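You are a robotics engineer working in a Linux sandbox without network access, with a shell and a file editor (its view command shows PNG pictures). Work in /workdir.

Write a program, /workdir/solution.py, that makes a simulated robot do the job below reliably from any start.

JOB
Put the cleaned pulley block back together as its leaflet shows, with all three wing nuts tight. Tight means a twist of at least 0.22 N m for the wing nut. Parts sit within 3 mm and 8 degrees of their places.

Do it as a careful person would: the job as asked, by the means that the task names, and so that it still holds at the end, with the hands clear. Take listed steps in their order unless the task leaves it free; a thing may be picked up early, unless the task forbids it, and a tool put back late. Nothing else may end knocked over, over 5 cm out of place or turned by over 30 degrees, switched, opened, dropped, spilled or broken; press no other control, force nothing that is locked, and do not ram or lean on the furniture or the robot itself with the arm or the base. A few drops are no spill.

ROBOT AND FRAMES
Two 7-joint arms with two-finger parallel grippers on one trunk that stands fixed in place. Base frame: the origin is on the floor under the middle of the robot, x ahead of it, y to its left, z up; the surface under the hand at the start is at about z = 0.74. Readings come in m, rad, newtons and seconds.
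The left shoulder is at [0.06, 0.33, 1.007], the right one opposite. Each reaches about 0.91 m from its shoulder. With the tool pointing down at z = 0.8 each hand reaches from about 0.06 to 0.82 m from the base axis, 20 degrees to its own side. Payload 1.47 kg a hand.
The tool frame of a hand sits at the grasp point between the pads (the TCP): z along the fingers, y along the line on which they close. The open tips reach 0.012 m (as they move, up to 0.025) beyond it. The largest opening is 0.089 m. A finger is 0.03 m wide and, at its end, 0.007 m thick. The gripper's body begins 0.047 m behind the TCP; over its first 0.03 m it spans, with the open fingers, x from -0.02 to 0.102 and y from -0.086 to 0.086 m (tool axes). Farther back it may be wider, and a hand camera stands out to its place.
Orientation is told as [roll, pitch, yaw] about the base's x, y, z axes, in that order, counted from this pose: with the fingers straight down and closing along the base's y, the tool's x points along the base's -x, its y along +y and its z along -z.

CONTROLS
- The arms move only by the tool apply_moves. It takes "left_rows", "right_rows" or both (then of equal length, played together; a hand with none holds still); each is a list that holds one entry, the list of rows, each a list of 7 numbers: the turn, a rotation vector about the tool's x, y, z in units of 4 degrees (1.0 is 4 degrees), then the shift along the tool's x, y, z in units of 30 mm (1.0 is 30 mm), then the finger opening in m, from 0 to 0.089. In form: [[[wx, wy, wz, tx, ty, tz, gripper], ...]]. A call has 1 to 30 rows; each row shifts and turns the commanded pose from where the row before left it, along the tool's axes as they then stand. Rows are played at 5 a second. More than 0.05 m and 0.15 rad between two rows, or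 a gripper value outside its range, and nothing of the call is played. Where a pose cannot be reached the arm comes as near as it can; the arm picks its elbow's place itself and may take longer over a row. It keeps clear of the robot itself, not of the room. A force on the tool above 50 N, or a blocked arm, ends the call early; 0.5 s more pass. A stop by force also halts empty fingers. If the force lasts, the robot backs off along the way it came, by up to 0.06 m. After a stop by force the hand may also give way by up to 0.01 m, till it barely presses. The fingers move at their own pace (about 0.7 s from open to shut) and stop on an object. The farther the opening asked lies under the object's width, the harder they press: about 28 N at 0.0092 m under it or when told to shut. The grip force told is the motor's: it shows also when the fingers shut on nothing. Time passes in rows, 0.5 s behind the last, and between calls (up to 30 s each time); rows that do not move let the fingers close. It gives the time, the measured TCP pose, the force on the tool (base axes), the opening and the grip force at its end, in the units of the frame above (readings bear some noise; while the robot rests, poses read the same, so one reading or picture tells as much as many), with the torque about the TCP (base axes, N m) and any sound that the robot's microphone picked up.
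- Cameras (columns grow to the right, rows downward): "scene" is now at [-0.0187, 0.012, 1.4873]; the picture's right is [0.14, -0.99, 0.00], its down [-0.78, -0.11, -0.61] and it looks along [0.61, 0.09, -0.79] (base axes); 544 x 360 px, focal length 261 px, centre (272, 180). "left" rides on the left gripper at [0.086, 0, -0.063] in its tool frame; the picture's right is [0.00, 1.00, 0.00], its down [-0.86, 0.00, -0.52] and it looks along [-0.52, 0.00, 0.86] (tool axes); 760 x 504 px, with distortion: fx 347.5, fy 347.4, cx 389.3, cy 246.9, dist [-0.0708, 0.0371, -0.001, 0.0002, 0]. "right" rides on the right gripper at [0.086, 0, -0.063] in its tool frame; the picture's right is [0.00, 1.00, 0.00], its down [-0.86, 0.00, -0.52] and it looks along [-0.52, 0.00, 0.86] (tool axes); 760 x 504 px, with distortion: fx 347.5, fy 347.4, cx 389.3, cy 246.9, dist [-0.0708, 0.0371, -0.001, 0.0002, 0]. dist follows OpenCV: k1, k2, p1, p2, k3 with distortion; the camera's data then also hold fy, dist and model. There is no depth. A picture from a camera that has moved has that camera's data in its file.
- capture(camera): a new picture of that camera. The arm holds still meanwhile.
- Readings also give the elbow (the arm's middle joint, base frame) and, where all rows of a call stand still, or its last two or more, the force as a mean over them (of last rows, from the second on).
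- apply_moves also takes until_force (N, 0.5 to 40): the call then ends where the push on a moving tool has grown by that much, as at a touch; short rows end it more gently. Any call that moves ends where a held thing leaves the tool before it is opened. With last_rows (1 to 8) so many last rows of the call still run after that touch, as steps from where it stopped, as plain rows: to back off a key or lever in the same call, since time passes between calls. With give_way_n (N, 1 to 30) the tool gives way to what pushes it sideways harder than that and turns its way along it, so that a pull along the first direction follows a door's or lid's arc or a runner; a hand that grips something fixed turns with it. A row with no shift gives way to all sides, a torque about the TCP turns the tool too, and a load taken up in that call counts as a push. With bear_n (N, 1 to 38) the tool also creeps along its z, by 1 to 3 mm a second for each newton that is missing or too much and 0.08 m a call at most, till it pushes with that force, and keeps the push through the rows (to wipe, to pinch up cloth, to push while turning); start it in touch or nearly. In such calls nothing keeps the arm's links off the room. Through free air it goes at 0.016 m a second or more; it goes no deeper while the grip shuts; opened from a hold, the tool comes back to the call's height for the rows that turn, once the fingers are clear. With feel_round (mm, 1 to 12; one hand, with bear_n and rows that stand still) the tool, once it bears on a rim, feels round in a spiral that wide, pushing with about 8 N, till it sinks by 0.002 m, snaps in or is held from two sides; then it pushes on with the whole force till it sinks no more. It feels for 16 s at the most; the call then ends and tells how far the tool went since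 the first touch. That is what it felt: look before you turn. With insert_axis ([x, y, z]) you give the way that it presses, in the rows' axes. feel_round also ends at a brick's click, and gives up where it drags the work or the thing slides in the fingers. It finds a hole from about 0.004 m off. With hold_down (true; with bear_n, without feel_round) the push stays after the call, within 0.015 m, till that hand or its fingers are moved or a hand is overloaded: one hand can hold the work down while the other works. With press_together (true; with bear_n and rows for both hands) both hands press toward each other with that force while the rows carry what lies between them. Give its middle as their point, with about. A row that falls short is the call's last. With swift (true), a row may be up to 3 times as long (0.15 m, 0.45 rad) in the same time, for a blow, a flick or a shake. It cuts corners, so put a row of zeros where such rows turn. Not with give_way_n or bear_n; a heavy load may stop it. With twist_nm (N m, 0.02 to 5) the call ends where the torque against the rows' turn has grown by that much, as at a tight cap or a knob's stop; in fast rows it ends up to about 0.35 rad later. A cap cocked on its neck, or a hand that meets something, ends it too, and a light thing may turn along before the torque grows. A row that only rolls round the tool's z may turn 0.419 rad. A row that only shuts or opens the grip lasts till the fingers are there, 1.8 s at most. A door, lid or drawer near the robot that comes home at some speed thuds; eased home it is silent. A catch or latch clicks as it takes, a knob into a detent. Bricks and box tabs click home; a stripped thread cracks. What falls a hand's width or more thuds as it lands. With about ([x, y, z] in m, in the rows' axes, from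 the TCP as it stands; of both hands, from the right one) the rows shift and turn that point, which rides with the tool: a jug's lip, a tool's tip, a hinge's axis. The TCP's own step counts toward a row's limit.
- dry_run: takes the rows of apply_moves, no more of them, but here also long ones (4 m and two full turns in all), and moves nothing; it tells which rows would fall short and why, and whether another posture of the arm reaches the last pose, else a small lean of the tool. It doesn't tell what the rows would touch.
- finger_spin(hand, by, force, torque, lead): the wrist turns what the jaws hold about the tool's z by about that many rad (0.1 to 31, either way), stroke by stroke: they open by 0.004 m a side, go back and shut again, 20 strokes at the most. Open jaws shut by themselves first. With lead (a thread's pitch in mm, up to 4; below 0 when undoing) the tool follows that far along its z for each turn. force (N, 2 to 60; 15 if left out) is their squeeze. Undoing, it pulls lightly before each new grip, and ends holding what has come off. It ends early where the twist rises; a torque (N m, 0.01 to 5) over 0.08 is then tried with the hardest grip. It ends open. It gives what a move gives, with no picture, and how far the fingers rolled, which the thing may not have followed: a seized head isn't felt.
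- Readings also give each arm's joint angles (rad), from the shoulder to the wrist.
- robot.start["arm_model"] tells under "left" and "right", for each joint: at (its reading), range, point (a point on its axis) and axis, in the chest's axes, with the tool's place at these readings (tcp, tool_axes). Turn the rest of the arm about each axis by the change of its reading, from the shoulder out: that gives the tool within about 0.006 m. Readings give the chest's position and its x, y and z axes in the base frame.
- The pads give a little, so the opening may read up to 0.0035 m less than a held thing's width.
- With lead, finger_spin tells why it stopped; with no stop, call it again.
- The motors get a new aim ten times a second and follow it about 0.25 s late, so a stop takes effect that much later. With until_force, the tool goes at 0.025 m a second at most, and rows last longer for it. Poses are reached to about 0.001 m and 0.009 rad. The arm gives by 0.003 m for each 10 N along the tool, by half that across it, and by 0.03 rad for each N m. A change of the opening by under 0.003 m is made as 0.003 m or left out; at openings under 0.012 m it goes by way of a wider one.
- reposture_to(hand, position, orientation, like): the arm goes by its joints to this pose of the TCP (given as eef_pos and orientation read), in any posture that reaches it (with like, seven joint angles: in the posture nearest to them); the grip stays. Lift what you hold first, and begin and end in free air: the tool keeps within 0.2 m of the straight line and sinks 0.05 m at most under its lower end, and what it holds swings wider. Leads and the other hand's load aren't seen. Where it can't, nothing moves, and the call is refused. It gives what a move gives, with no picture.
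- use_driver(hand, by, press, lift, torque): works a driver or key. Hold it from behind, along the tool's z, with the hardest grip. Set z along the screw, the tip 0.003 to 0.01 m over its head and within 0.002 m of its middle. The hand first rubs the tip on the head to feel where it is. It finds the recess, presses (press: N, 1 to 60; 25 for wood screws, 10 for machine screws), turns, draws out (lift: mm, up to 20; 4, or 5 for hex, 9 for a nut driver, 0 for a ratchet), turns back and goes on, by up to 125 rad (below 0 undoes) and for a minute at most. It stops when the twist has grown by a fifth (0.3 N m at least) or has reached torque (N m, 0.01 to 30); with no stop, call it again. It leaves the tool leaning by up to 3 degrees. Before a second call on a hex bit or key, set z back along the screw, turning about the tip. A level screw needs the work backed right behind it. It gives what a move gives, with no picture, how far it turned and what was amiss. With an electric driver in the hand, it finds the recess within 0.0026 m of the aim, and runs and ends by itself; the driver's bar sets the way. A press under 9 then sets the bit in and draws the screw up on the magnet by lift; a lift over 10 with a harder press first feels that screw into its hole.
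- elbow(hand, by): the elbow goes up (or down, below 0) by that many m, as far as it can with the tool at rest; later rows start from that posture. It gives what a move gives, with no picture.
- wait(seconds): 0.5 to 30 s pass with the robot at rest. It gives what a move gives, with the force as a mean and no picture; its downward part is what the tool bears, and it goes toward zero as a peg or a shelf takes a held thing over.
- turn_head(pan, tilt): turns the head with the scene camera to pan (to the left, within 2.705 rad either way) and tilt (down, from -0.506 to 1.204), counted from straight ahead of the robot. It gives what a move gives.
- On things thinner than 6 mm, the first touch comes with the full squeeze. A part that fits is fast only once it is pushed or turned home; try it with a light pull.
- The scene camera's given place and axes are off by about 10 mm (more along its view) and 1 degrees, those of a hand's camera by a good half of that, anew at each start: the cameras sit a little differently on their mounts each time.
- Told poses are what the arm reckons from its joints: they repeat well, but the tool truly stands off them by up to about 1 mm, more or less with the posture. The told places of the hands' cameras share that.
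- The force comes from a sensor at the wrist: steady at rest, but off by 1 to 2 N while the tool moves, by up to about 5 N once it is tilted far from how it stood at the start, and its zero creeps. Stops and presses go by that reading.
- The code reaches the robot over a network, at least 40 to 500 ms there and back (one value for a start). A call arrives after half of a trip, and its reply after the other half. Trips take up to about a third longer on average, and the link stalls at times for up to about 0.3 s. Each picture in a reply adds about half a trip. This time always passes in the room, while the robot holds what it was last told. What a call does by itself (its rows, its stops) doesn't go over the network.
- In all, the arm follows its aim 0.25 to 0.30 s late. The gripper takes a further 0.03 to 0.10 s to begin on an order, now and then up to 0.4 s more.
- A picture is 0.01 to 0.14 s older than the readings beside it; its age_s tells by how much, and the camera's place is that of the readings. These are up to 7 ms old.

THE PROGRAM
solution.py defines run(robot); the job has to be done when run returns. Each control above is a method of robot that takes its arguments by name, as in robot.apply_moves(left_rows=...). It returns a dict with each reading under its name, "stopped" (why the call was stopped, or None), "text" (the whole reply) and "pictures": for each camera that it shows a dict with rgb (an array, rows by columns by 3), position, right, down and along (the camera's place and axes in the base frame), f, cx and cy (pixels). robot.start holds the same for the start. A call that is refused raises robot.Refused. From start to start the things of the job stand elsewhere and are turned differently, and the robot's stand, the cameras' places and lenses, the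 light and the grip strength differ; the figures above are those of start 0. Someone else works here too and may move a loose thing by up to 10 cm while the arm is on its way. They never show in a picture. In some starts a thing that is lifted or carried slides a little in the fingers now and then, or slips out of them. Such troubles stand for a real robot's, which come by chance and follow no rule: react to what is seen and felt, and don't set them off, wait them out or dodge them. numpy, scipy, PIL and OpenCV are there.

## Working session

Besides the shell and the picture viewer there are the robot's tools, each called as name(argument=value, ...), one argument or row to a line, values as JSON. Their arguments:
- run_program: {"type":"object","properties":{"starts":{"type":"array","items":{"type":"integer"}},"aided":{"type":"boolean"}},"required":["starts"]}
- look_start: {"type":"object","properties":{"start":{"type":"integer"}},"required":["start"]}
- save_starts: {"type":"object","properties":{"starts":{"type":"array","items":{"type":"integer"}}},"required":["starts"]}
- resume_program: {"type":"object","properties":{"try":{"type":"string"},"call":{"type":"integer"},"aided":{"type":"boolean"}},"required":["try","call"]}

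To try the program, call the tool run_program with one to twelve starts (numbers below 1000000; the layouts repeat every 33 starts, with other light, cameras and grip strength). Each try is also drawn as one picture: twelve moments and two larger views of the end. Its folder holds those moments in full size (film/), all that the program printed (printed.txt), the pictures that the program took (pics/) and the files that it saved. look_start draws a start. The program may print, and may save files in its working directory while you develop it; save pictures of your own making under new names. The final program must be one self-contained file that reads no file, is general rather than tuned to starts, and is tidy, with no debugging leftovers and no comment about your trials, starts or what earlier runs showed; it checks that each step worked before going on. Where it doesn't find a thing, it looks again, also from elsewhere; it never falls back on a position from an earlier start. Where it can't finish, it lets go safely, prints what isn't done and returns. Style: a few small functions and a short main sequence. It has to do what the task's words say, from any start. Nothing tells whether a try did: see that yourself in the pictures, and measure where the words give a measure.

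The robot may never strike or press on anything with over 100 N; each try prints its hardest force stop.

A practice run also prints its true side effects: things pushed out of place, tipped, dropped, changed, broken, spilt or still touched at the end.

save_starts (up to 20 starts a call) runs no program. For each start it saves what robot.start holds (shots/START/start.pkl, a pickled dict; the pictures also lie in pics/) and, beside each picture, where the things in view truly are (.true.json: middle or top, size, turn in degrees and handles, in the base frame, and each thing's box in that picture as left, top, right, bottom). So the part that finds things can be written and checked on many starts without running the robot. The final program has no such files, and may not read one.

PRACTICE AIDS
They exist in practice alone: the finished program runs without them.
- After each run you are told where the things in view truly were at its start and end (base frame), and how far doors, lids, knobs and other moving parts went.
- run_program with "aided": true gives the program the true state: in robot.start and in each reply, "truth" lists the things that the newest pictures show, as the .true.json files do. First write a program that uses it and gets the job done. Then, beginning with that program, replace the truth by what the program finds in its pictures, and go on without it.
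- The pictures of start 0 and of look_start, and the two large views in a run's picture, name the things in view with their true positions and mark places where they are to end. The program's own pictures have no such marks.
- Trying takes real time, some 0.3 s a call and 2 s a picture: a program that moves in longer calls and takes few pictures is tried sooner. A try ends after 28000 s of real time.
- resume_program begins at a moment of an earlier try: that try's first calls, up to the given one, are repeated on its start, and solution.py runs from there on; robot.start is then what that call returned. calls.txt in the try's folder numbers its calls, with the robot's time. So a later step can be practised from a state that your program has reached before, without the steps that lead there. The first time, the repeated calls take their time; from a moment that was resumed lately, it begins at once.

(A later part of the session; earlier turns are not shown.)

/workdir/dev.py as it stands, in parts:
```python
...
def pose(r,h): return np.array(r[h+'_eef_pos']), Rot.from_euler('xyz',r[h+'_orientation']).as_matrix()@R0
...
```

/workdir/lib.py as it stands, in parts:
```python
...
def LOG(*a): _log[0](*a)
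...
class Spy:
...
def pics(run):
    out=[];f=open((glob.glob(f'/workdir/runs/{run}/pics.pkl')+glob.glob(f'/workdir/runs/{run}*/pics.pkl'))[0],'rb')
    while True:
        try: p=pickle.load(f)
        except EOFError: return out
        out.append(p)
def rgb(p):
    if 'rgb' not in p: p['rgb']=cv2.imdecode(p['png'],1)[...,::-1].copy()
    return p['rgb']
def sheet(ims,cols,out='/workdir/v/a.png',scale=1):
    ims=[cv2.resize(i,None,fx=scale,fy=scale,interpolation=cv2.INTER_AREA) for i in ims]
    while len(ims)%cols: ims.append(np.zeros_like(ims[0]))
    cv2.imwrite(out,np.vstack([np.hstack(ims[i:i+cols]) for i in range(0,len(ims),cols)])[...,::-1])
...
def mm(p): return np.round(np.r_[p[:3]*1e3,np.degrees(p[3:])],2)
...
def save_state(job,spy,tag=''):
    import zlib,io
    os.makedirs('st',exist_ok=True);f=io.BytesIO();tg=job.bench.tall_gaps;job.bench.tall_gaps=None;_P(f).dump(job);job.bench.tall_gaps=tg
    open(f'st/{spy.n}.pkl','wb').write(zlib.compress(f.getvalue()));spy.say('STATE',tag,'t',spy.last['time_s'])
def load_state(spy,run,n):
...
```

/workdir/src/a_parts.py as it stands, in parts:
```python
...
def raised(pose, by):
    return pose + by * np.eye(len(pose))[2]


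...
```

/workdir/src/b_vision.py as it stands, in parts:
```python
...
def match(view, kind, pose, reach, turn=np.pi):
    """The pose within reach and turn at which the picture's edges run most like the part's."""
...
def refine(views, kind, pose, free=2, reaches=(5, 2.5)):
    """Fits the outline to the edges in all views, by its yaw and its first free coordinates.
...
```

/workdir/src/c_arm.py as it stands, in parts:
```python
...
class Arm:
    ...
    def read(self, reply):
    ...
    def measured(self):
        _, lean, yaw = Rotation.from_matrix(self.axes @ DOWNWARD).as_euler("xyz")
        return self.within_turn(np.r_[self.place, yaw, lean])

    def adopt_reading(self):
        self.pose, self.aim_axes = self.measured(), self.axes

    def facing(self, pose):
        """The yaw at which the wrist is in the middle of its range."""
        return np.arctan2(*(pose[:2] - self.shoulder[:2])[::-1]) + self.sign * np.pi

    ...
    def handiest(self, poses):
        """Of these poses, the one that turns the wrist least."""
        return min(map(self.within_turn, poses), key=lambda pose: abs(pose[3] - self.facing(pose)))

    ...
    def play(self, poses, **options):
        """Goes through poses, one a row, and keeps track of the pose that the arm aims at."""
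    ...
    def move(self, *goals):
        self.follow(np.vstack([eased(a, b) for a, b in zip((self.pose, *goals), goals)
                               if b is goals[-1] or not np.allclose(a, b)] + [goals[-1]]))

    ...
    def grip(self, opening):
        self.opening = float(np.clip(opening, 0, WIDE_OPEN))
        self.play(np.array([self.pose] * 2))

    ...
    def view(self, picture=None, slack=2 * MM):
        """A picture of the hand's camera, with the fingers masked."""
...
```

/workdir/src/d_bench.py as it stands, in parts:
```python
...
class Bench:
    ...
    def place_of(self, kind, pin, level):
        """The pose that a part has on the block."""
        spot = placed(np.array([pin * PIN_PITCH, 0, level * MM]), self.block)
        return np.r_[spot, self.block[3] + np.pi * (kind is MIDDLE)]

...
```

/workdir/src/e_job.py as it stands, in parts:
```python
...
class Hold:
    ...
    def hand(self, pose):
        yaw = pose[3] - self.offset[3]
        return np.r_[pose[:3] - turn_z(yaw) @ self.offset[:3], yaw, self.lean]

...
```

View /workdir/v/a.png

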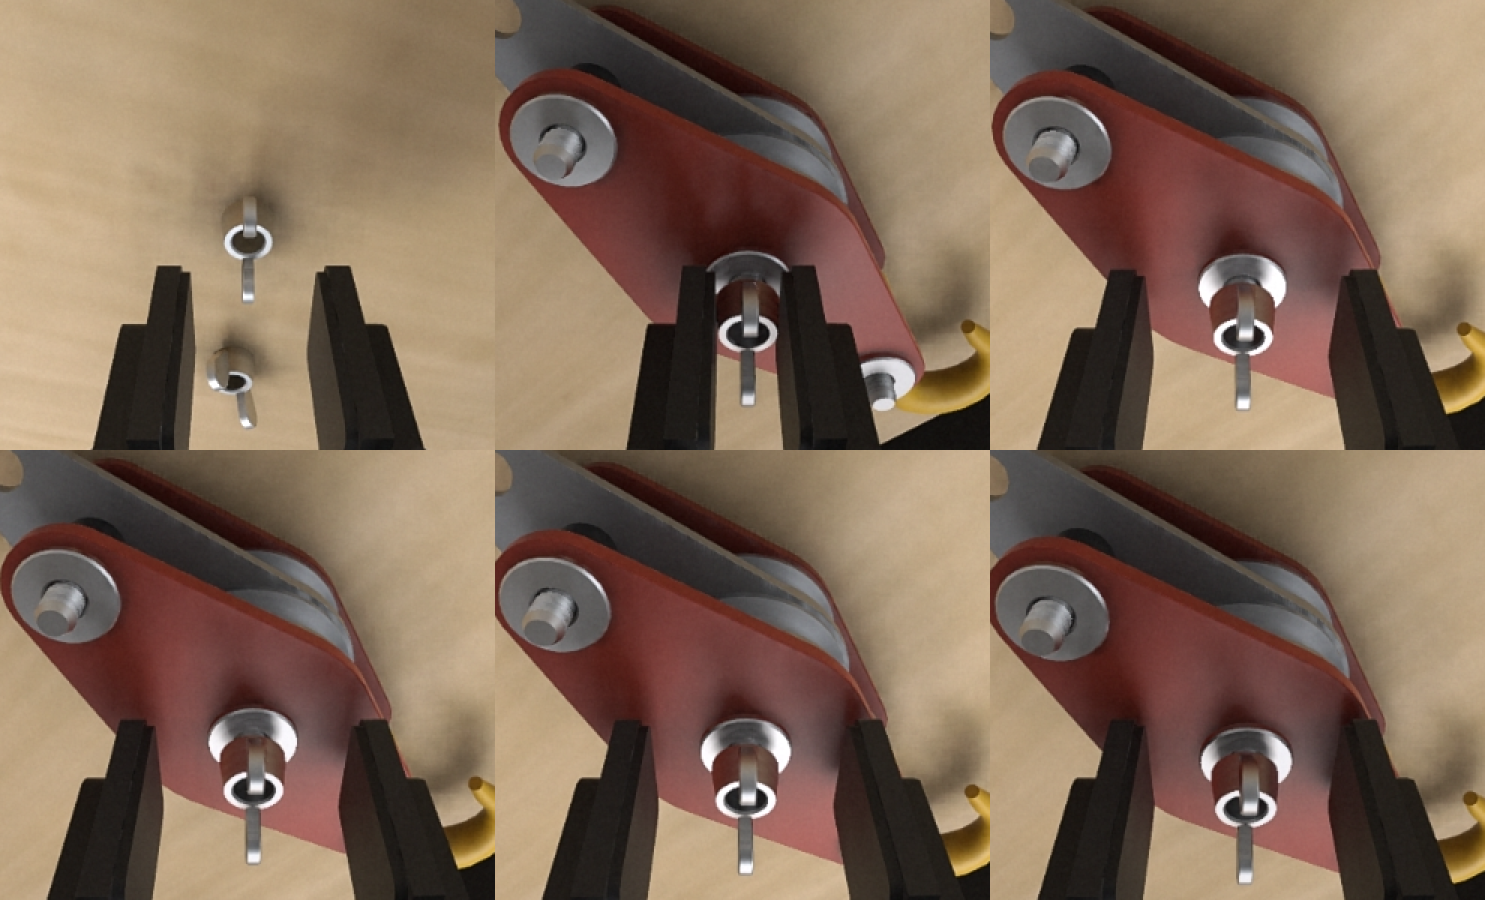

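```bash
cd /workdir && tail -3 runs/016_start4/calls.txt | cut -c1-150; cat > solution.py <<'E'
import sys; sys.path.insert(0,'/workdir')
from lib import *
def run(robot):
    spy=Spy(robot);job=load_state(spy,'016_start4',323)
    arm=job.arms[1]
    place=job.bench.place_of(NUT,0,52)
    seat=arm.handiest([arm.hold.hand(place)])
    seat[3]=arm.facing(seat)+np.pi/2
    seat=raised(seat,0.002)
    z=0.005
    def turn(by,dz=0,n=8,**o):
        goal=np.r_[seat[:2],seat[2]+z+dz,arm.pose[3]-np.radians(by),0]
        arm.play(np.linspace(arm.pose,goal,n+1)[1:],**o)
        if by>0: LOG('turn',by,mm(arm.measured()-seat),arm.force,arm.moment,arm.width,arm.stopped)
    for i in range(11):
        turn(np.degrees(arm.pose[3]-seat[3]));arm.grip(0)
        turn(180,-0.0006,twist_nm=0.25);z=max(z-0.0006,0)
        if arm.stopped: print(spy.last['text'][:300],spy.last['text'][-300:]);save_state(job,spy,'stopped');arm.view();arm.grip(0.042);arm.view();break
        arm.grip(0.042);arm.view()
        save_state(job,spy,'s')
E
```

```text
321 837.9 s apply_moves
322 839.3 s apply_moves
323 839.8 s capture
```

resume_program(
  try="016_start4",
  call=323,
)

```text
start 4: the program ran to its end; ended at 917 s after 41 calls; force stops 0; side effects: none; picture: runs/017_start4/film.png
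truly, at the start (base frame, m): red pinned cheek plate middle [0.659, 0.122, 0.77], turned 82.0 degrees; grooved sheave middle [0.486, 0.238, 0.748], turned -81.0 degrees; brass bush middle [0.668, -0.067, 0.749], turned -88.0 degrees; tall black spacer middle [0.73, 0.216, 0.749], turned 161.0 degrees; short silver collar middle [0.442, -0.105, 0.746], turned -141.0 degrees; grooved sheave middle [0.494, 0.343, 0.748], turned -170.0 degrees; brass bush middle [0.707, 0.271, 0.749], turned 23.0 degrees; tall black spacer middle [0.557, -0.019, 0.749], turned -116.0 degrees; short silver collar middle [0.684, -0.109, 0.746], turned -145.0 degrees; yellow hook middle [0.648, 0.413, 0.748], turned -78.0 degrees; grey middle plate middle [0.694, -0.28, 0.756], turned -93.0 degrees; red cover plate middle [0.784, -0.273, 0.756], turned -93.0 degrees; wide washer middle [0.742, 0.107, 0.756], turned -75.0 degrees; wide washer middle [0.757, 0.054, 0.756], turned -75.0 degrees; wide washer middle [0.772, 0.001, 0.756], turned -75.0 degrees; wing nut middle [0.596, -0.131, 0.749], turned -163.0 degrees
truly, at the end (base frame, m): red pinned cheek plate middle [0.418, 0.013, 0.77], turned 177.0 degrees; grooved sheave middle [0.419, 0.012, 0.775], turned -68.0 degrees; tall black spacer middle [0.473, 0.01, 0.776], turned 170.0 degrees; grooved sheave middle [0.418, 0.012, 0.753], turned -172.0 degrees; yellow hook middle [0.33, 0.017, 0.765], turned -1.0 degrees; grey middle plate middle [0.45, 0.011, 0.765], turned -3.0 degrees; red cover plate middle [0.418, 0.013, 0.787], turned 177.0 degrees; wide washer middle [0.363, 0.016, 0.791], turned -79.0 degrees; wide washer middle [0.418, 0.013, 0.791], turned -81.0 degrees; wide washer middle [0.473, 0.01, 0.791], turned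 -109.0 degrees; wing nut middle [0.418, 0.013, 0.801], turned 39.0 degrees; wing nut middle [0.535, -0.145, 0.749], turned -138.0 degrees; washer rest middle [0.757, 0.054, 0.747], turned -75.0 degrees; red banana plug middle [0.402, 0.658, 0.747], turned 176.0 degrees; red banana plug middle [0.435, 0.666, 0.747], turned 176.0 degrees; black banana plug middle [0.369, 0.661, 0.747], turned 176.0 degrees
time_s: 913.6
left_eef_pos: [0.4201, 0.4405, 1.0211]
left_orientation: [-0.002, -0.002, 1.571]
left_force: [-0.1, 0.2, 0.1]
left_moment: [-0.02, -0.01, 0.0]
left_grip_width: 0.0884
left_grip_force: 0.2
left_joint angles: [0.569, -0.482, -0.719, 2.22, -0.323, 1.307, -1.576]
left_elbow: [-0.0059, 0.41  joints allow a turn about the tool's z of: [2.793, -4.014]
chest position: [0.0, 0.0, 1.0069]
chest axes: [[1.0, 0.0, 0.0], [0.0, 1.0, 0.0], [0.0, 0.0, 1.0]]
head pan, tilt: [0.037, 0.885]
stopped in row 6 (right hand): the torque grew by the amount asked; the commanded pose is now the measured one
```

```bash
cd /workdir && ./lg 017_start4 | cut -c1-200;  cut -c1-330 runs/017_start4/log.txt | sed -e 's/q \[.*\] t/t/' | tail -9; cat > t13.py <<'E'
from lib import *
P=pics('017_start4')
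sheet([rgb(p)[150:450,230:560] for p in P[-3:]],3,scale=1.5)
E
python t13.py
```

```text
[326] turn 180 [   0.39    0.02    3.73 -179.99   -0.11] [0.6 1.  0.2] [-0.08  0.08  0.04] 0.0152 None
[328] STATE s t 848.5
[331] turn 180 [  -0.25    0.28    3.56 -180.16   -0.11] [0.4 1.6 0.2] [-0.13  0.05  0.03] 0.0152 None
[333] STATE s t 857.9
[336] turn 180 [   0.58   -0.64    2.59 -180.45    0.17] [2.8 1.2 0. ] [-0.24 -0.02  0.03] 0.0152 None
[338] STATE s t 867.3
[341] turn 180 [   0.57   -0.13    2.44 -180.39    0.11] [3.2 2.7 0.3] [-0.17  0.1   0.03] 0.0152 None
[343] STATE s t 876.7
[346] turn 180 [   0.93   -1.03    2.63 -180.34   -0.11] [ 2.7 -0.3  0. ] [-0.15 -0.05  0.02] 0.0152 None
[348] STATE s t 885.8
[351] turn 180 [   0.28   -0.1     1.73 -179.93   -0.  ] [0.3 1.4 0.1] [-0.17  0.09  0.04] 0.0152 None
[353] STATE s t 895.8
[356] turn 180 [   0.34   -0.57    1.32 -180.34    0.  ] [ 0.2 -1.3  3.3] [-0.11  0.04  0.05] 0.0152 None
[358] STATE s t 905.6
[361] turn 180 [   0.27   -0.14    0.46 -110.42    0.  ] [ 0.3  1.5 -0.2] [-0.18  0.03 -0.1 ] 0.0148 stopped in row 6 (right hand): the torque grew by the amount asked; the commanded pose is now the m
[361] STATE stopped t 913.6
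[358] STATE s t 905.6
[359]     apply r 8  [0.4167, 0.0128, 0.8216] [0.2, -0.1, -46.0] F [-0.1, 1.6, -0.1] M [-0.21, 0.0, -0.01] w 0.042 0.0 t 909.1 
[360]     apply r 2  [0.4177, 0.0128, 0.8217] [0.1, -0.1, -46.3] F [-0.2, 0.9, 0.2] M [-0.19, 0.06, 0.0] w 0.0152 28.0 t 910.5 
[361]     apply r 8 {'twist_nm': 0.25} [0.4182, 0.0126, 0.8213] [0.0, 0.0, -156.8] F [0.3, 1.5, -0.2] M [-0.18, 0.03, -0.1] w 0.0148 27.7 t 913.6 stopped in row 6 (right hand): the torque grew by the amount asked; the com
[361] turn 180 [   0.27   -0.14    0.46 -110.42    0.  ] [ 0.3  1.5 -0.2] [-0.18  0.03 -0.1 ] 0.0148 stopped in row 6 (right hand): the torque grew by the amount asked; the commanded pose is now the measured one
[361] STATE stopped t 913.6
[362]    pic 7
[363]     apply r 2  [0.4182, 0.0126, 0.8213] [0.0, -0.1, -156.6] F [0.4, 1.1, -0.3] M [-0.15, 0.08, 0.0] w 0.042 0.0 t 916.2 
[364]    pic 8
```

View /workdir/v/a.png

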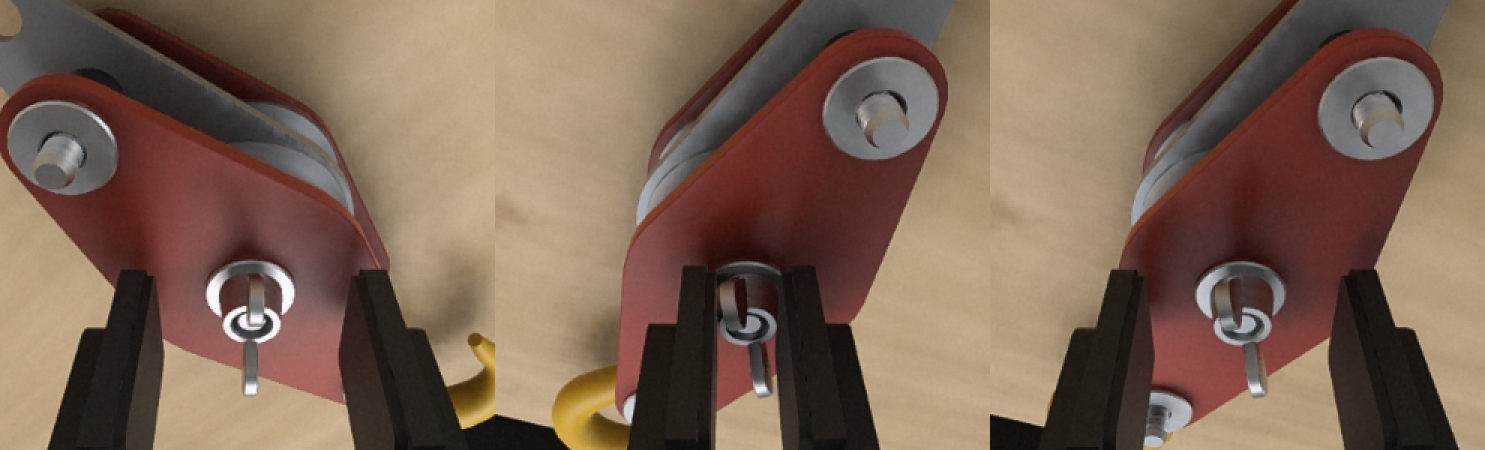

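```bash
cd /workdir && cat > solution.py <<'E'
import sys; sys.path.insert(0,'/workdir')
from lib import *
def run(robot):
    spy=Spy(robot);job=load_state(spy,'017_start4',361)
    arm=job.arms[1];arm.adopt_reading();p0=arm.pose.copy()
    def turn(by,n=1,**o):
        r=spy.apply_moves(**{arm.side+'_rows':[[[0,0,by/n/4,0,0,0,arm.opening]]*n+[[0]*6+[arm.opening]]*2]},**o);arm.read(r)
        v=arm.view();b=refine([v],COVER,match(v,COVER,job.bench.place_of(COVER,0,45),0.01,0.7).pose)
        LOG('turn',by,mm(arm.measured()-p0),arm.force,arm.moment,arm.width,r['stopped'],'block',mm(b.pose),round(b.score,2))
    for i in range(9): turn(3)
    turn(-5)
    for i in range(9): turn(3,bear_n=20)
    print([k for k in spy.last if 'right' in k or 'left' not in k])
    turn(-5);arm.grip(0.042);LOG(arm.moment);arm.view()
    arm.grip(0)
    for i in range(16): turn(-4,bear_n=20)
E
```

```text
(no output)
```

resume_program(
  try="017_start4",
  call=361,
)

```text
start 4: the program ran to its end; ended at 1006 s after 75 calls; force stops 0; side effects: pb nut0 is still touched; pb washer1 is still touched; picture: runs/018_start4/film.png
truly, at the start (base frame, m): red pinned cheek plate middle [0.659, 0.122, 0.77], turned 82.0 degrees; grooved sheave middle [0.486, 0.238, 0.748], turned -81.0 degrees; brass bush middle [0.668, -0.067, 0.749], turned -88.0 degrees; tall black spacer middle [0.73, 0.216, 0.749], turned 161.0 degrees; short silver collar middle [0.442, -0.105, 0.746], turned -141.0 degrees; grooved sheave middle [0.494, 0.343, 0.748], turned -170.0 degrees; brass bush middle [0.707, 0.271, 0.749], turned 23.0 degrees; tall black spacer middle [0.557, -0.019, 0.749], turned -116.0 degrees; short silver collar middle [0.684, -0.109, 0.746], turned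 -145.0 degrees; yellow hook middle [0.648, 0.413, 0.748], turned -78.0 degrees; grey middle plate middle [0.694, -0.28, 0.756], turned -93.0 degrees; red cover plate middle [0.784, -0.273, 0.756], turned -93.0 degrees; wide washer middle [0.742, 0.107, 0.756], turned -75.0 degrees; wide washer middle [0.757, 0.054, 0.756], turned -75.0 degrees; wide washer middle [0.772, 0.001, 0.756], turned -75.0 degrees; wing nut middle [0.596, -0.131, 0.749], turned -163.0 degrees
truly, at the end (base frame, m): red pinned cheek plate middle [0.42, 0.016, 0.77], turned 165.0 degrees; grooved sheave middle [0.42, 0.015, 0.775], turned -80.0 degrees; tall black spacer middle [0.473, 0.002, 0.776], turned 158.0 degrees; short silver collar middle [0.367, 0.03, 0.779], turned 177.0 degrees; grooved sheave middle [0.42, 0.015, 0.753], turned 175.0 degrees; short silver collar middle [0.366, 0.03, 0.751], turned -175.0 degrees; yellow hook middle [0.334, 0.039, 0.765], turned -13.0 degrees; grey middle plate middle [0.45, 0.008, 0.765], turned -15.0 degrees; red cover plate middle [0.42, 0.016, 0.787], turned 165.0 degrees; wide washer middle [0.366, 0.03, 0.791], turned -91.0 degrees; wide washer middle [0.42, 0.016, 0.791], turned -96.0 degrees; wide washer middle [0.473, 0.002, 0.791], turned -121.0 degrees; wing nut middle [0.42, 0.016, 0.801], turned 22.0 degrees; wing nut middle [0.585, 0.018, 0.749], turned -10.0 degrees; wing nut middle [0.535, -0.145, 0.749], turned -138.0 degrees; washer rest middle [0.757, 0.054, 0.747], turned -75.0 degrees
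['stopped', 'text', 'time_s', 'right_eef_pos', 'right_orientation', 'right_force', 'right_mean force', 'right_moment', 'right_grip_width', 'right_grip_force', 'right_joint angles', 'right_elbow', "right joints allow a turn about the tool's z of", 'chest position', 'chest axes', 'head pan, tilt', 'pictures']
```

```bash
cd /workdir && ./lg 018_start4 | cut -c1-200
```

```text
[363] turn 3 [ 0.12  0.22 -0.16 -2.41 -0.11] [0.4 1.3 0. ] [-0.2   0.05  0.13] 0.0148 None block [419.42  12.06 785.   177.36] 0.58
[365] turn 3 [ 0.05  0.3  -0.19 -5.33  0.  ] [0.3 1.2 0.1] [-0.19  0.05  0.16] 0.0148 None block [419.4   12.47 785.   177.2 ] 0.6
[367] turn 3 [ 0.04  0.32 -0.18 -8.54 -0.11] [0.7 0.8 0.3] [-0.14  0.09  0.17] 0.0148 None block [419.28  12.25 785.   177.1 ] 0.6
[369] turn 3 [  0.03   0.32  -0.2  -11.52   0.  ] [0.1 1.2 0.2] [-0.2   0.02  0.16] 0.0148 None block [424.29  10.48 785.   180.5 ] 0.12
[371] turn 3 [ -0.1    0.24  -0.15 -14.67  -0.11] [0.1 0.6 0. ] [-0.13  0.05  0.14] 0.0148 None block [424.08  11.76 785.   176.24] 0.2
[373] turn 3 [ -0.24   0.28  -0.13 -17.53  -0.11] [-0.1  1.3 -0.1] [-0.23  0.08  0.14] 0.0148 None block [418.86  12.11 785.   172.24] 0.55
[375] turn 3 [ -0.2    0.24  -0.16 -20.45  -0.11] [0.4 0.8 0.1] [-0.16  0.12  0.13] 0.0148 None block [424.31   8.7  785.   172.55] 0.16
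[377] turn 3 [ -0.31   0.25  -0.17 -23.33  -0.11] [0.5 1.2 0. ] [-0.21  0.1   0.18] 0.0148 None block [420.62  10.1  785.   170.33] 0.16
[379] turn 3 [ -0.46   0.04  -0.13 -26.25  -0.23] [-0.2  1.2 -0.1] [-0.21  0.08  0.11] 0.0148 None block [420.87   9.99 785.   167.77] 0.15
[381] turn -5 [  0.06   0.11  -0.15 -22.17  -0.23] [ 0.3  1.3 -0.2] [-0.15  0.11 -0.08] 0.0148 None block [423.65  10.97 785.   167.35] 0.22
[383] turn 3 [  1.03   0.48  -2.06 -24.82  -0.11] [-5.6 -5.5 17.8] [-0.3   0.2   0.05] 0.0148 None block [418.92  12.02 785.   165.48] 0.29
[385] turn 3 [  1.45   0.84  -2.58 -27.51   0.23] [-6.2 -6.5 20.8] [-0.35  0.18  0.14] 0.0148 None block [420.84  11.46 785.   166.37] 0.21
[387] turn 3 [  1.53   1.08  -2.88 -30.32   0.4 ] [-4.4 -4.5 19.8] [-0.41  0.14  0.17] 0.0152 None block [421.16  11.51 785.   166.51] 0.18
[389] turn 3 [  1.74   1.34  -3.01 -33.24   0.4 ] [-4.2 -4.6 19.9] [-0.35  0.17  0.16] 0.0152 None block [421.56  11.57 785.   166.73] 0.17
[391] turn 3 [  2.02   1.66  -3.07 -36.11   0.34] [-4.6 -5.1 21.4] [-0.41  0.21  0.19] 0.0152 None block [422.17  13.32 785.   164.5 ] 0.27
[393] turn 3 [  2.26   1.76  -3.14 -39.37   0.29] [-3.8 -4.4 19.5] [-0.34  0.17  0.22] 0.0152 None block [422.68  13.42 785.   164.49] 0.27
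[395] turn 3 [  2.45   2.13  -3.05 -42.24   0.23] [-2.  -2.7 18.2] [-0.36  0.19  0.21] 0.0152 None block [422.66  14.15 785.   163.64] 0.28
[397] turn 3 [  2.59   2.16  -3.09 -45.22   0.23] [-2.5 -3.1 19.9] [-0.42  0.19  0.2 ] 0.0152 None block [422.61  14.76 785.   161.51] 0.18
[399] turn 3 [  2.58   2.11  -3.15 -48.25   0.17] [-2.6 -3.  20.1] [-0.39  0.19  0.24] 0.0152 None block [422.49  14.89 785.   161.17] 0.21
[401] turn -5 [  2.89   2.15  -3.98 -43.96   0.  ] [-2.1 -2.3 18.2] [-0.25  0.21 -0.03] 0.0148 None block [422.79  13.91 785.   162.31] 0.25
[402] [-0.12  0.07  0.01]
[406] turn -4 [  3.15   2.    -4.06 -40.17   0.23] [-1.9 -2.6 19.9] [-0.12  0.25 -0.11] 0.0148 None block [422.82  12.65 785.   163.12] 0.24
[408] turn -4 [  3.65   2.17  -3.86 -36.05   0.  ] [-2.4 -3.4 20.5] [-0.18  0.21 -0.14] 0.0148 None block [420.11  14.67 785.   163.57] 0.33
[410] turn -4 [  3.57   2.51  -3.88 -32.21   0.11] [-1.1 -2.2 19.9] [-0.2   0.21 -0.15] 0.0148 None block [422.5   13.16 785.   165.94] 0.19
[412] turn -4 [  3.22   2.98  -3.88 -28.14   0.29] [-1.5 -2.1 19.1] [-0.23  0.15 -0.13] 0.0152 None block [422.45  13.36 785.   166.14] 0.2
[414] turn -4 [  3.61   3.15  -3.93 -24.13   0.4 ] [-1.3 -1.3 20.9] [-0.26  0.15 -0.12] 0.0152 None block [420.51  15.11 785.   164.03] 0.57
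[416] turn -4 [  3.65   3.54  -3.89 -20.23   0.57] [-1.  -1.  20.4] [-0.2   0.15 -0.13] 0.0152 None block [420.21  15.37 785.   164.23] 0.58
[418] turn -4 [  4.06   3.75  -3.86 -16.04   0.4 ] [ 0.6 -0.5 19.7] [-0.23  0.2  -0.12] 0.0152 None block [420.33  15.16 785.   164.33] 0.55
[420] turn -4 [  4.12   3.8   -3.88 -12.15   0.69] [ 0.5 -0.2 19.7] [-0.24  0.16 -0.07] 0.0148 None block [420.45  15.5  785.   164.42] 0.55
[422] turn -4 [ 4.21  4.1  -3.91 -8.02  0.4 ] [-0.4  0.6 20.3] [-0.23  0.27 -0.1 ] 0.0148 None block [420.56  15.7  785.   164.52] 0.55
[424] turn -4 [ 4.02  4.42 -3.97 -3.95  0.29] [-0.4  0.9 19.4] [-0.17  0.18 -0.16] 0.0148 None block [421.88  16.81 785.   162.62] 0.2
[426] turn -4 [ 3.92  4.54 -3.98 -0.57  0.57] [-0.8  0.7 19.7] [-0.19  0.23 -0.18] 0.0148 None block [420.76  15.63 785.   164.93] 0.57
[428] turn -4 [ 3.81  4.78 -3.96  3.84  0.69] [-0.8  1.  20.1] [-0.25  0.21 -0.25] 0.0148 None block [420.92  15.94 785.   165.  ] 0.33
[430] turn -4 [ 3.67  4.99 -3.97  7.85  0.63] [-0.8  1.9 19.6] [-0.18  0.21 -0.19] 0.0148 None block [420.6   15.7  785.   165.23] 0.53
[432] turn -4 [ 3.7   5.18 -4.   11.86  0.57] [-1.5  1.6 20.8] [-0.2   0.11 -0.22] 0.0148 None block [426.44  15.98 785.   165.3 ] 0.27
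[434] turn -4 [ 3.5   5.42 -4.09 15.87  0.57] [-1.1  1.  21.4] [-0.05  0.31 -0.23] 0.0148 None block [426.85  13.69 785.   162.24] 0.18
[436] turn -4 [ 3.43  5.67 -4.08 19.88  0.52] [-1.3  1.  21.3] [-0.05  0.31 -0.24] 0.0148 None block [427.36  14.86 785.   161.37] 0.14
```

```bash
cd /workdir && cat > solution.py <<'E'
import sys; sys.path.insert(0,'/workdir')
from lib import *
def run(robot):
    spy=Spy(robot);job=load_state(spy,'017_start4',353)
    arm=job.arms[1];arm.adopt_reading()
    place=job.bench.place_of(NUT,0,52)
    seat=arm.handiest([arm.hold.hand(place)])
    seat[3]=arm.facing(seat)+np.pi/2
    seat=raised(seat,0.009);p0=seat
    def tr():
        T=robot.capture(camera='right')['truth'];spy.n+=1
        n=[t for t in T if t['name']=='wing nut' and t['centre'][2]>0.79];c=[t for t in T if t['name']=='red cover plate']
        return [(t['centre'],t['yaw']) for t in n+c]
    def turn(by,n=1,still=2,**o):
        r=spy.apply_moves(**{arm.side+'_rows':[[[0,0,by/n/4,0,0,0,arm.opening]]*n+[[0]*6+[arm.opening]]*still]},**o);arm.read(r)
        LOG('turn',by,mm(arm.measured()-p0),arm.force,arm.moment[2],arm.width,(r['stopped'] or '')[:40],tr())
    for i in range(3):
        arm.play(np.linspace(arm.pose,raised(seat,0.002),9)[1:]);arm.grip(0);LOG('grip',arm.width,arm.force,arm.moment,tr())
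        turn(180,8,0,bear_n=15,twist_nm=0.12);arm.adopt_reading()
        if arm.stopped: break
        arm.grip(0.042)
    save_state(job,spy,'seated')
    turn(0,bear_n=30)
    for i in range(16): turn(4,bear_n=30)
    turn(-5,bear_n=30)
    for i in range(14): turn(-6,bear_n=30)
E
```

```text
(no output)
```

resume_program(
  try="017_start4",
  call=353,
  aided=true,
)

```text
start 4: the program ran to its end; ended at 991 s after 75 calls; force stops 0; side effects: pb nut0 is still touched; picture: runs/019_start4/film.png
truly, at the start (base frame, m): red pinned cheek plate middle [0.659, 0.122, 0.77], turned 82.0 degrees; grooved sheave middle [0.486, 0.238, 0.748], turned -81.0 degrees; brass bush middle [0.668, -0.067, 0.749], turned -88.0 degrees; tall black spacer middle [0.73, 0.216, 0.749], turned 161.0 degrees; short silver collar middle [0.442, -0.105, 0.746], turned -141.0 degrees; grooved sheave middle [0.494, 0.343, 0.748], turned -170.0 degrees; brass bush middle [0.707, 0.271, 0.749], turned 23.0 degrees; tall black spacer middle [0.557, -0.019, 0.749], turned -116.0 degrees; short silver collar middle [0.684, -0.109, 0.746], turned -145.0 degrees; yellow hook middle [0.648, 0.413, 0.748], turned -78.0 degrees; grey middle plate middle [0.694, -0.28, 0.756], turned -93.0 degrees; red cover plate middle [0.784, -0.273, 0.756], turned -93.0 degrees; wide washer middle [0.742, 0.107, 0.756], turned -75.0 degrees; wide washer middle [0.757, 0.054, 0.756], turned -75.0 degrees; wide washer middle [0.772, 0.001, 0.756], turned -75.0 degrees; wing nut middle [0.596, -0.131, 0.749], turned -163.0 degrees
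truly, at the end (base frame, m): red pinned cheek plate middle [0.424, 0.019, 0.77], turned 178.0 degrees; grooved sheave middle [0.425, 0.018, 0.775], turned -68.0 degrees; short silver collar middle [0.369, 0.021, 0.779], turned -170.0 degrees; grooved sheave middle [0.424, 0.018, 0.753], turned -172.0 degrees; short silver collar middle [0.369, 0.021, 0.751], turned -162.0 degrees; yellow hook middle [0.336, 0.022, 0.765], turned 0.0 degrees; grey middle plate middle [0.456, 0.018, 0.765], turned -2.0 degrees; red cover plate middle [0.425, 0.019, 0.787], turned 178.0 degrees; wide washer middle [0.369, 0.021, 0.791], turned -78.0 degrees; wide washer middle [0.424, 0.019, 0.791], turned -83.0 degrees; wide washer middle [0.479, 0.016, 0.791], turned -108.0 degrees; wing nut middle [0.424, 0.019, 0.801], turned 111.0 degrees; wing nut middle [0.585, 0.018, 0.749], turned -10.0 degrees; washer rest middle [0.757, 0.054, 0.747], turned -75.0 degrees; red banana plug middle [0.402, 0.658, 0.747], turned 176.0 degrees; red banana plug middle [0.435, 0.666, 0.747], turned 176.0 degrees
```

```bash
cd /workdir && ./lg 019_start4 | cut -c1-220; grep -i -c -E 'sound|crack' runs/019_start4/log.txt
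```

```text
[356] grip 0.0032 [ 0.2  1.1 -0.2] [-0.16  0.07  0.04] [([0.418, 0.013, 0.802], -46.0), ([0.418, 0.012, 0.788], 177.0)]
[358] turn 180 [   0.74   -0.27    0.52 -180.28    0.11] [-4.6 -4.3 15.3] 0.05 0.0032  [([0.418, 0.013, 0.801], 133.0), ([0.419, 0.013, 0.787], 177.0)]
[362] grip 0.0032 [0.1 0.8 0.1] [-0.13  0.07 -0.02] [([0.418, 0.013, 0.801], 134.0), ([0.419, 0.013, 0.787], 177.0)]
[364] turn 180 [  0.34   0.73   1.92 -47.46   0.11] [ 0.4  0.9 -0.2] 0.02 0.0032 stopped in row 3 (right hand): the torqu [([0.418, 0.013, 0.801], 86.0), ([0.419, 0.013, 0.787], 177.0)]
[364] STATE seated t 914.2
[366] turn 0 [  2.04   2.63   1.62 -47.51   0.29] [-8.  -6.9 28.1] 0.02 0.0032  [([0.42, 0.015, 0.801], 86.0), ([0.421, 0.015, 0.787], 177.0)]
[368] turn 4 [  2.54   3.03   0.42 -51.18   0.52] [-6.9 -5.  27.4] 0.08 0.0032  [([0.421, 0.015, 0.801], 83.0), ([0.421, 0.015, 0.787], 177.0)]
[370] turn 4 [  2.84   3.83  -1.08 -55.13   0.69] [-6.5 -4.7 28.2] 0.08 0.0032  [([0.421, 0.015, 0.801], 79.0), ([0.421, 0.015, 0.787], 177.0)]
[372] turn 4 [  3.34   4.23  -1.98 -59.09   0.4 ] [-6.4 -5.7 31.8] 0.09 0.0032  [([0.421, 0.016, 0.801], 75.0), ([0.421, 0.016, 0.787], 177.0)]
[374] turn 4 [  3.64   4.23  -1.98 -63.04   0.52] [-5.2 -4.5 29.1] 0.07 0.0032  [([0.421, 0.016, 0.801], 71.0), ([0.422, 0.016, 0.787], 177.0)]
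[376] turn 4 [  3.84   4.33  -2.08 -67.45   0.69] [-6.3 -5.6 31.2] 0.1 0.0032  [([0.421, 0.016, 0.801], 66.0), ([0.422, 0.016, 0.787], 177.0)]
[378] turn 4 [  4.14   4.43  -1.98 -71.29   0.8 ] [-4.5 -3.1 29.3] 0.11 0.0032  [([0.422, 0.016, 0.801], 63.0), ([0.422, 0.016, 0.787], 177.0)]
[380] turn 4 [  4.24   4.53  -1.98 -74.96   0.97] [-5.4 -4.3 31. ] 0.09 0.0032  [([0.422, 0.016, 0.801], 59.0), ([0.422, 0.016, 0.787], 177.0)]
[382] turn 4 [  4.54   4.63  -2.08 -79.37   1.03] [-5.7 -3.8 30.8] 0.11 0.0032  [([0.422, 0.017, 0.801], 54.0), ([0.422, 0.016, 0.787], 177.0)]
[384] turn 4 [  4.54   4.93  -2.08 -83.15   0.92] [-5.3 -4.3 31.3] 0.14 0.0032  [([0.422, 0.017, 0.801], 51.0), ([0.422, 0.017, 0.787], 177.0)]
[386] turn 4 [  4.84   4.93  -2.08 -87.05   0.97] [-4.1 -3.1 28.5] 0.13 0.0032  [([0.422, 0.017, 0.801], 47.0), ([0.423, 0.017, 0.787], 177.0)]
[388] turn 4 [  4.94   5.13  -2.08 -91.29   1.09] [-3.  -3.6 30.3] 0.14 0.0032  [([0.422, 0.017, 0.801], 43.0), ([0.423, 0.017, 0.787], 177.0)]
[390] turn 4 [  5.24   4.83  -2.18 -95.24   1.09] [-2.9 -2.9 28.3] 0.15 0.0032  [([0.422, 0.017, 0.801], 39.0), ([0.423, 0.017, 0.787], 177.0)]
[392] turn 4 [  5.34   4.93  -2.18 -98.96   0.97] [-3.9 -4.2 30.8] 0.19 0.0032  [([0.423, 0.017, 0.801], 35.0), ([0.423, 0.017, 0.787], 177.0)]
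[394] turn 4 [   5.44    4.93   -2.28 -102.86    1.09] [-3.1 -3.6 29.7] 0.15 0.0032  [([0.423, 0.017, 0.801], 31.0), ([0.423, 0.017, 0.787], 177.0)]
[396] turn 4 [   5.64    5.03   -2.28 -106.87    1.09] [-2.7 -3.4 29.9] 0.16 0.0032  [([0.423, 0.017, 0.801], 27.0), ([0.423, 0.017, 0.787], 177.0)]
[398] turn 4 [   5.74    5.03   -2.28 -111.17    1.09] [-3.6 -4.  30.3] 0.2 0.0032  [([0.423, 0.017, 0.801], 23.0), ([0.423, 0.017, 0.787], 176.0)]
[400] turn -5 [   5.74    5.33   -2.28 -106.93    1.09] [-3.5 -3.3 30. ] -0.12 0.0032  [([0.423, 0.018, 0.801], 27.0), ([0.423, 0.018, 0.787], 177.0)]
[402] turn -6 [   5.84    5.63   -2.28 -100.74    1.09] [-3.3 -3.3 29.9] -0.12 0.0032  [([0.423, 0.018, 0.801], 33.0), ([0.423, 0.018, 0.787], 177.0)]
[404] turn -6 [  5.84   5.83  -2.18 -94.67   1.2 ] [-3.9 -2.2 31.2] -0.15 0.0032  [([0.423, 0.018, 0.801], 39.0), ([0.423, 0.018, 0.787], 177.0)]
[406] turn -6 [  5.84   6.03  -1.98 -88.65   1.32] [-3.8 -2.5 31.5] -0.12 0.0032  [([0.423, 0.018, 0.801], 45.0), ([0.423, 0.018, 0.787], 177.0)]
[408] turn -6 [  5.84   6.33  -1.98 -82.58   1.32] [-3.8 -2.3 31.7] -0.09 0.0032  [([0.423, 0.018, 0.801], 51.0), ([0.424, 0.018, 0.787], 177.0)]
[410] turn -6 [  5.84   6.43  -1.98 -76.56   1.2 ] [-4.3 -2.2 31.6] -0.09 0.0032  [([0.423, 0.018, 0.801], 57.0), ([0.424, 0.018, 0.787], 177.0)]
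[412] turn -6 [  5.84   6.23  -1.88 -70.78   1.32] [-3.2 -0.8 31.1] -0.08 0.0032  [([0.423, 0.018, 0.801], 63.0), ([0.424, 0.018, 0.787], 177.0)]
[414] turn -6 [  5.84   6.43  -1.88 -64.64   1.2 ] [-3.8 -0.8 31.3] -0.08 0.0032  [([0.424, 0.018, 0.801], 69.0), ([0.424, 0.018, 0.787], 177.0)]
[416] turn -6 [  5.84   6.53  -1.78 -58.46   1.2 ] [-3.7 -1.5 31.5] -0.07 0.0032  [([0.424, 0.018, 0.801], 75.0), ([0.424, 0.018, 0.787], 178.0)]
[418] turn -6 [  5.74   6.53  -1.78 -52.67   1.09] [-3.4 -1.  29.8] -0.06 0.0032  [([0.424, 0.018, 0.801], 81.0), ([0.424, 0.018, 0.787], 178.0)]
[420] turn -6 [  5.74   6.63  -1.78 -46.48   0.97] [-3.6 -1.5 31.4] -0.07 0.0032  [([0.424, 0.019, 0.801], 87.0), ([0.424, 0.018, 0.787], 178.0)]
[422] turn -6 [  5.74   6.63  -1.78 -40.75   1.09] [-3.1 -0.7 29.7] -0.07 0.0032  [([0.424, 0.019, 0.801], 93.0), ([0.424, 0.019, 0.787], 178.0)]
[424] turn -6 [  5.64   6.73  -1.78 -34.45   1.03] [-3.1 -0.4 29.5] -0.06 0.0032  [([0.424, 0.019, 0.801], 99.0), ([0.424, 0.019, 0.787], 178.0)]
[426] turn -6 [  5.64   6.73  -1.78 -28.66   0.86] [-2.7 -0.8 30.1] -0.05 0.0032  [([0.424, 0.019, 0.801], 105.0), ([0.424, 0.019, 0.787], 178.0)]
[428] turn -6 [  5.64   6.73  -1.68 -22.88   0.8 ] [-3.1 -0.3 29.9] -0.05 0.0032  [([0.424, 0.019, 0.801], 111.0), ([0.425, 0.019, 0.787], 178.0)]
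0
```

```bash
cd /workdir && cat > solution.py <<'E'
import sys; sys.path.insert(0,'/workdir')
from lib import *
def run(robot):
    spy=Spy(robot);job=load_state(spy,'019_start4',364)
    arm=job.arms[1];arm.adopt_reading();p0=arm.pose.copy()
    def tr():
        T=robot.capture(camera='right')['truth'];spy.n+=1
        n=[t for t in T if t['name']=='wing nut' and t['centre'][2]>0.79];c=[t for t in T if t['name']=='red cover plate']
        return [t['yaw'] for t in n+c]
    def turn(by,n=1,still=0,**o):
        r=spy.apply_moves(**{arm.side+'_rows':[[[0,0,by/n/4,0,0,0,arm.opening]]*n+[[0]*6+[arm.opening]]*still]},**o);arm.read(r)
        LOG('turn',by,mm(arm.measured()-p0).round(1),arm.force,arm.moment[2],arm.width,(r['stopped'] or '')[:40],tr(),r['text'].split('head pan')[1][22:100])
    turn(0,still=4,bear_n=20)
    for i in range(12): turn(12,2,bear_n=20)
    turn(-5);arm.adopt_reading();arm.grip(0.042);arm.move(raised(arm.pose,0.003))
    turn(-175,8);arm.grip(0);turn(0,still=4,bear_n=36)
    for i in range(16): turn(12,2,bear_n=36)
E
```

```text
(no output)
```

resume_program(
  try="019_start4",
  call=364,
  aided=true,
)

```text
start 4: the program ran to its end; ended at 993 s after 67 calls; force stops 0; side effects: pb nut0 is still touched; pb washer1 is still touched; picture: runs/020_start4/film.png
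truly, at the start (base frame, m): red pinned cheek plate middle [0.659, 0.122, 0.77], turned 82.0 degrees; grooved sheave middle [0.486, 0.238, 0.748], turned -81.0 degrees; brass bush middle [0.668, -0.067, 0.749], turned -88.0 degrees; tall black spacer middle [0.73, 0.216, 0.749], turned 161.0 degrees; short silver collar middle [0.442, -0.105, 0.746], turned -141.0 degrees; grooved sheave middle [0.494, 0.343, 0.748], turned -170.0 degrees; brass bush middle [0.707, 0.271, 0.749], turned 23.0 degrees; tall black spacer middle [0.557, -0.019, 0.749], turned -116.0 degrees; short silver collar middle [0.684, -0.109, 0.746], turned -145.0 degrees; yellow hook middle [0.648, 0.413, 0.748], turned -78.0 degrees; grey middle plate middle [0.694, -0.28, 0.756], turned -93.0 degrees; red cover plate middle [0.784, -0.273, 0.756], turned -93.0 degrees; wide washer middle [0.742, 0.107, 0.756], turned -75.0 degrees; wide washer middle [0.757, 0.054, 0.756], turned -75.0 degrees; wide washer middle [0.772, 0.001, 0.756], turned -75.0 degrees; wing nut middle [0.596, -0.131, 0.749], turned -163.0 degrees
truly, at the end (base frame, m): red pinned cheek plate middle [0.43, 0.018, 0.77], turned 29.0 degrees; grooved sheave middle [0.43, 0.018, 0.775], turned 143.0 degrees; tall black spacer middle [0.382, -0.008, 0.776], turned 21.0 degrees; short silver collar middle [0.479, 0.044, 0.779], turned 41.0 degrees; grooved sheave middle [0.43, 0.019, 0.753], turned 39.0 degrees; short silver collar middle [0.479, 0.045, 0.751], turned 49.0 degrees; yellow hook middle [0.508, 0.06, 0.765], turned -150.0 degrees; grey middle plate middle [0.403, 0.003, 0.765], turned -151.0 degrees; red cover plate middle [0.43, 0.018, 0.787], turned 28.0 degrees; wide washer middle [0.479, 0.044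, 0.791], turned 133.0 degrees; wide washer middle [0.431, 0.018, 0.791], turned 118.0 degrees; wide washer middle [0.382, -0.008, 0.791], turned 102.0 degrees; wing nut middle [0.43, 0.018, 0.801], turned 142.0 degrees; wing nut middle [0.585, 0.018, 0.749], turned -10.0 degrees; washer rest middle [0.757, 0.054, 0.747], turned -75.0 degrees; red banana plug middle [0.402, 0.658, 0.747], turned 176.0 degrees
```

```bash
cd /workdir && ./lg 020_start4 | cut -c1-220
```

```text
[366] turn 0 [ 0.4  0.3 -0.2 -0.  -0. ] [-7.  -6.  19.5] 0.01 0.0032  [86.0, 177.0] 
[368] turn 12 [  1.1   1.5   0.  -11.8   0.1] [-4.7 -4.4 18.1] 0.14 0.0032  [74.0, 176.0] 
[370] turn 12 [  1.3   1.6  -0.1 -23.6   0.2] [-5.1 -3.1 19.2] 0.16 0.0032  [63.0, 176.0] 
[372] turn 12 [  1.5   1.7  -0.3 -35.4   0.4] [-5.4 -3.5 19.3] 0.18 0.0032  [51.0, 176.0] 
[374] turn 12 [  1.7   2.   -0.5 -47.5   0.4] [-2.6 -2.8 18.9] 0.26 0.0036  [39.0, 176.0] 
[376] turn 12 [  1.9   2.   -0.6 -59.3   0.5] [-4.1 -3.6 20.3] 0.3 0.0036  [27.0, 176.0] 
[378] turn 12 [  2.1   2.   -0.7 -71.3   0.5] [-2.6 -2.6 18.1] 0.33 0.0036  [15.0, 176.0] 
[380] turn 12 [  2.4   2.8  -0.8 -83.1   0.5] [-3.3 -1.9 19.3] 0.37 0.0036  [3.0, 174.0] 
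[382] turn 12 [  2.5   2.8  -0.8 -95.2   0.5] [-3.8 -1.8 19.7] 0.4 0.0036  [-9.0, 174.0] 
[384] turn 12 [   3.3    3.7   -0.7 -106.9    0.5] [-2.3 -0.3 18.5] 0.41 0.0036  [-20.0, 172.0] 
[386] turn 12 [   3.4    3.6   -0.8 -118.9    0.4] [-2.3 -0.7 20.4] 0.49 0.0036  [-32.0, 171.0] 
[388] turn 12 [   3.4    3.5   -1.  -130.8    0. ] [-1.6 -0.9 19.4] 0.56 0.004  [-44.0, 171.0] 
[390] turn 12 [   3.4    3.4   -1.1 -142.5   -0.3] [-1.8 -0.5 19.9] 0.6 0.004  [-55.0, 171.0] 
[392] turn -5 [   3.5    3.4   -1.6 -139.8   -0.2] [-2.5  0.  18.1] -0.39 0.0036  [-54.0, 171.0] 
[396] turn -175 [  0.6  -0.4 -11.5  36.4  -0.3] [ 0.4  1.4 -0.3] 0.0 0.042  [-54.0, 171.0] 
[399] turn 0 [  1.8   1.2 -12.8  36.1  -0.4] [-10.4 -11.6  38.6] 0.01 0.0152  [-54.0, 171.0] 
[401] turn 12 [  2.6   3.1 -12.9  24.6  -0.2] [-6.  -5.5 33.8] 0.19 0.0148  [-57.0, 168.0] 
[403] turn 12 [  3.5   4.8 -12.8  13.    0.1] [-5.3 -4.3 35. ] 0.41 0.0148  [-59.0, 166.0] 
[405] turn 12 [  4.8   6.2 -12.9   1.6   0.5] [-1.7 -1.6 32.4] 0.6 0.0156  [-67.0, 161.0] 
[407] turn 12 [  4.3   6.3 -12.9 -10.3   0.5] [-5.2 -4.  37.2] 0.71 0.016  [-78.0, 161.0] 
[409] turn 12 [  5.7   7.2 -12.8 -22.5   0.9] [-0.8  0.3 32.3] 0.68 0.0164  [-89.0, 155.0] 
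[411] turn 12 [  7.    7.4 -13.2 -34.3   1.2] [-0.8 -0.8 35.2] 0.84 0.0164  [-100.0, 147.0] 
[413] turn 12 [  8.6   7.1 -13.  -46.3   1.4] [ 2.  -0.7 35.2] 0.87 0.0168  [-111.0, 136.0] 
[415] turn 12 [  8.6   7.  -13.1 -58.2   1.6] [ 1.2 -0.9 35.4] 0.88 0.0168  [-122.0, 124.0] 
[417] turn 12 [  9.1   6.7 -13.1 -70.2   1.7] [ 1.2 -1.9 37. ] 0.83 0.0172  [-134.0, 112.0] 
[419] turn 12 [  9.4   7.  -13.3 -82.4   1.6] [ 0.1 -3.1 37.5] 0.89 0.0172  [-146.0, 100.0] 
[421] turn 12 [  9.    7.7 -13.2 -94.2   1.5] [ 0.6 -0.4 36.5] 1.03 0.0172  [-158.0, 89.0] 
[423] turn 12 [   9.4    8.   -13.2 -106.1    1.4] [ 1.4  0.  35.4] 1.02 0.0172  [-170.0, 77.0] 
[425] turn 12 [   9.5    7.8  -13.1 -118.3    1.1] [ 3.2  1.5 34.8] 0.8 0.0172  [178.0, 65.0] 
[427] turn 12 [   9.4    7.7  -13.1 -130.4    0.9] [ 2.5  1.  37.4] 0.85 0.0172  [166.0, 53.0] 
[429] turn 12 [   9.3    7.8  -13.  -142.2    0.6] [ 1.9  0.6 35.9] 1.05 0.0172  [154.0, 41.0] 
[431] turn 12 [   9.6    7.9  -13.  -154.3    0.2] [ 3.9  1.8 35.2] 0.81 0.0172  [142.0, 29.0] 
```

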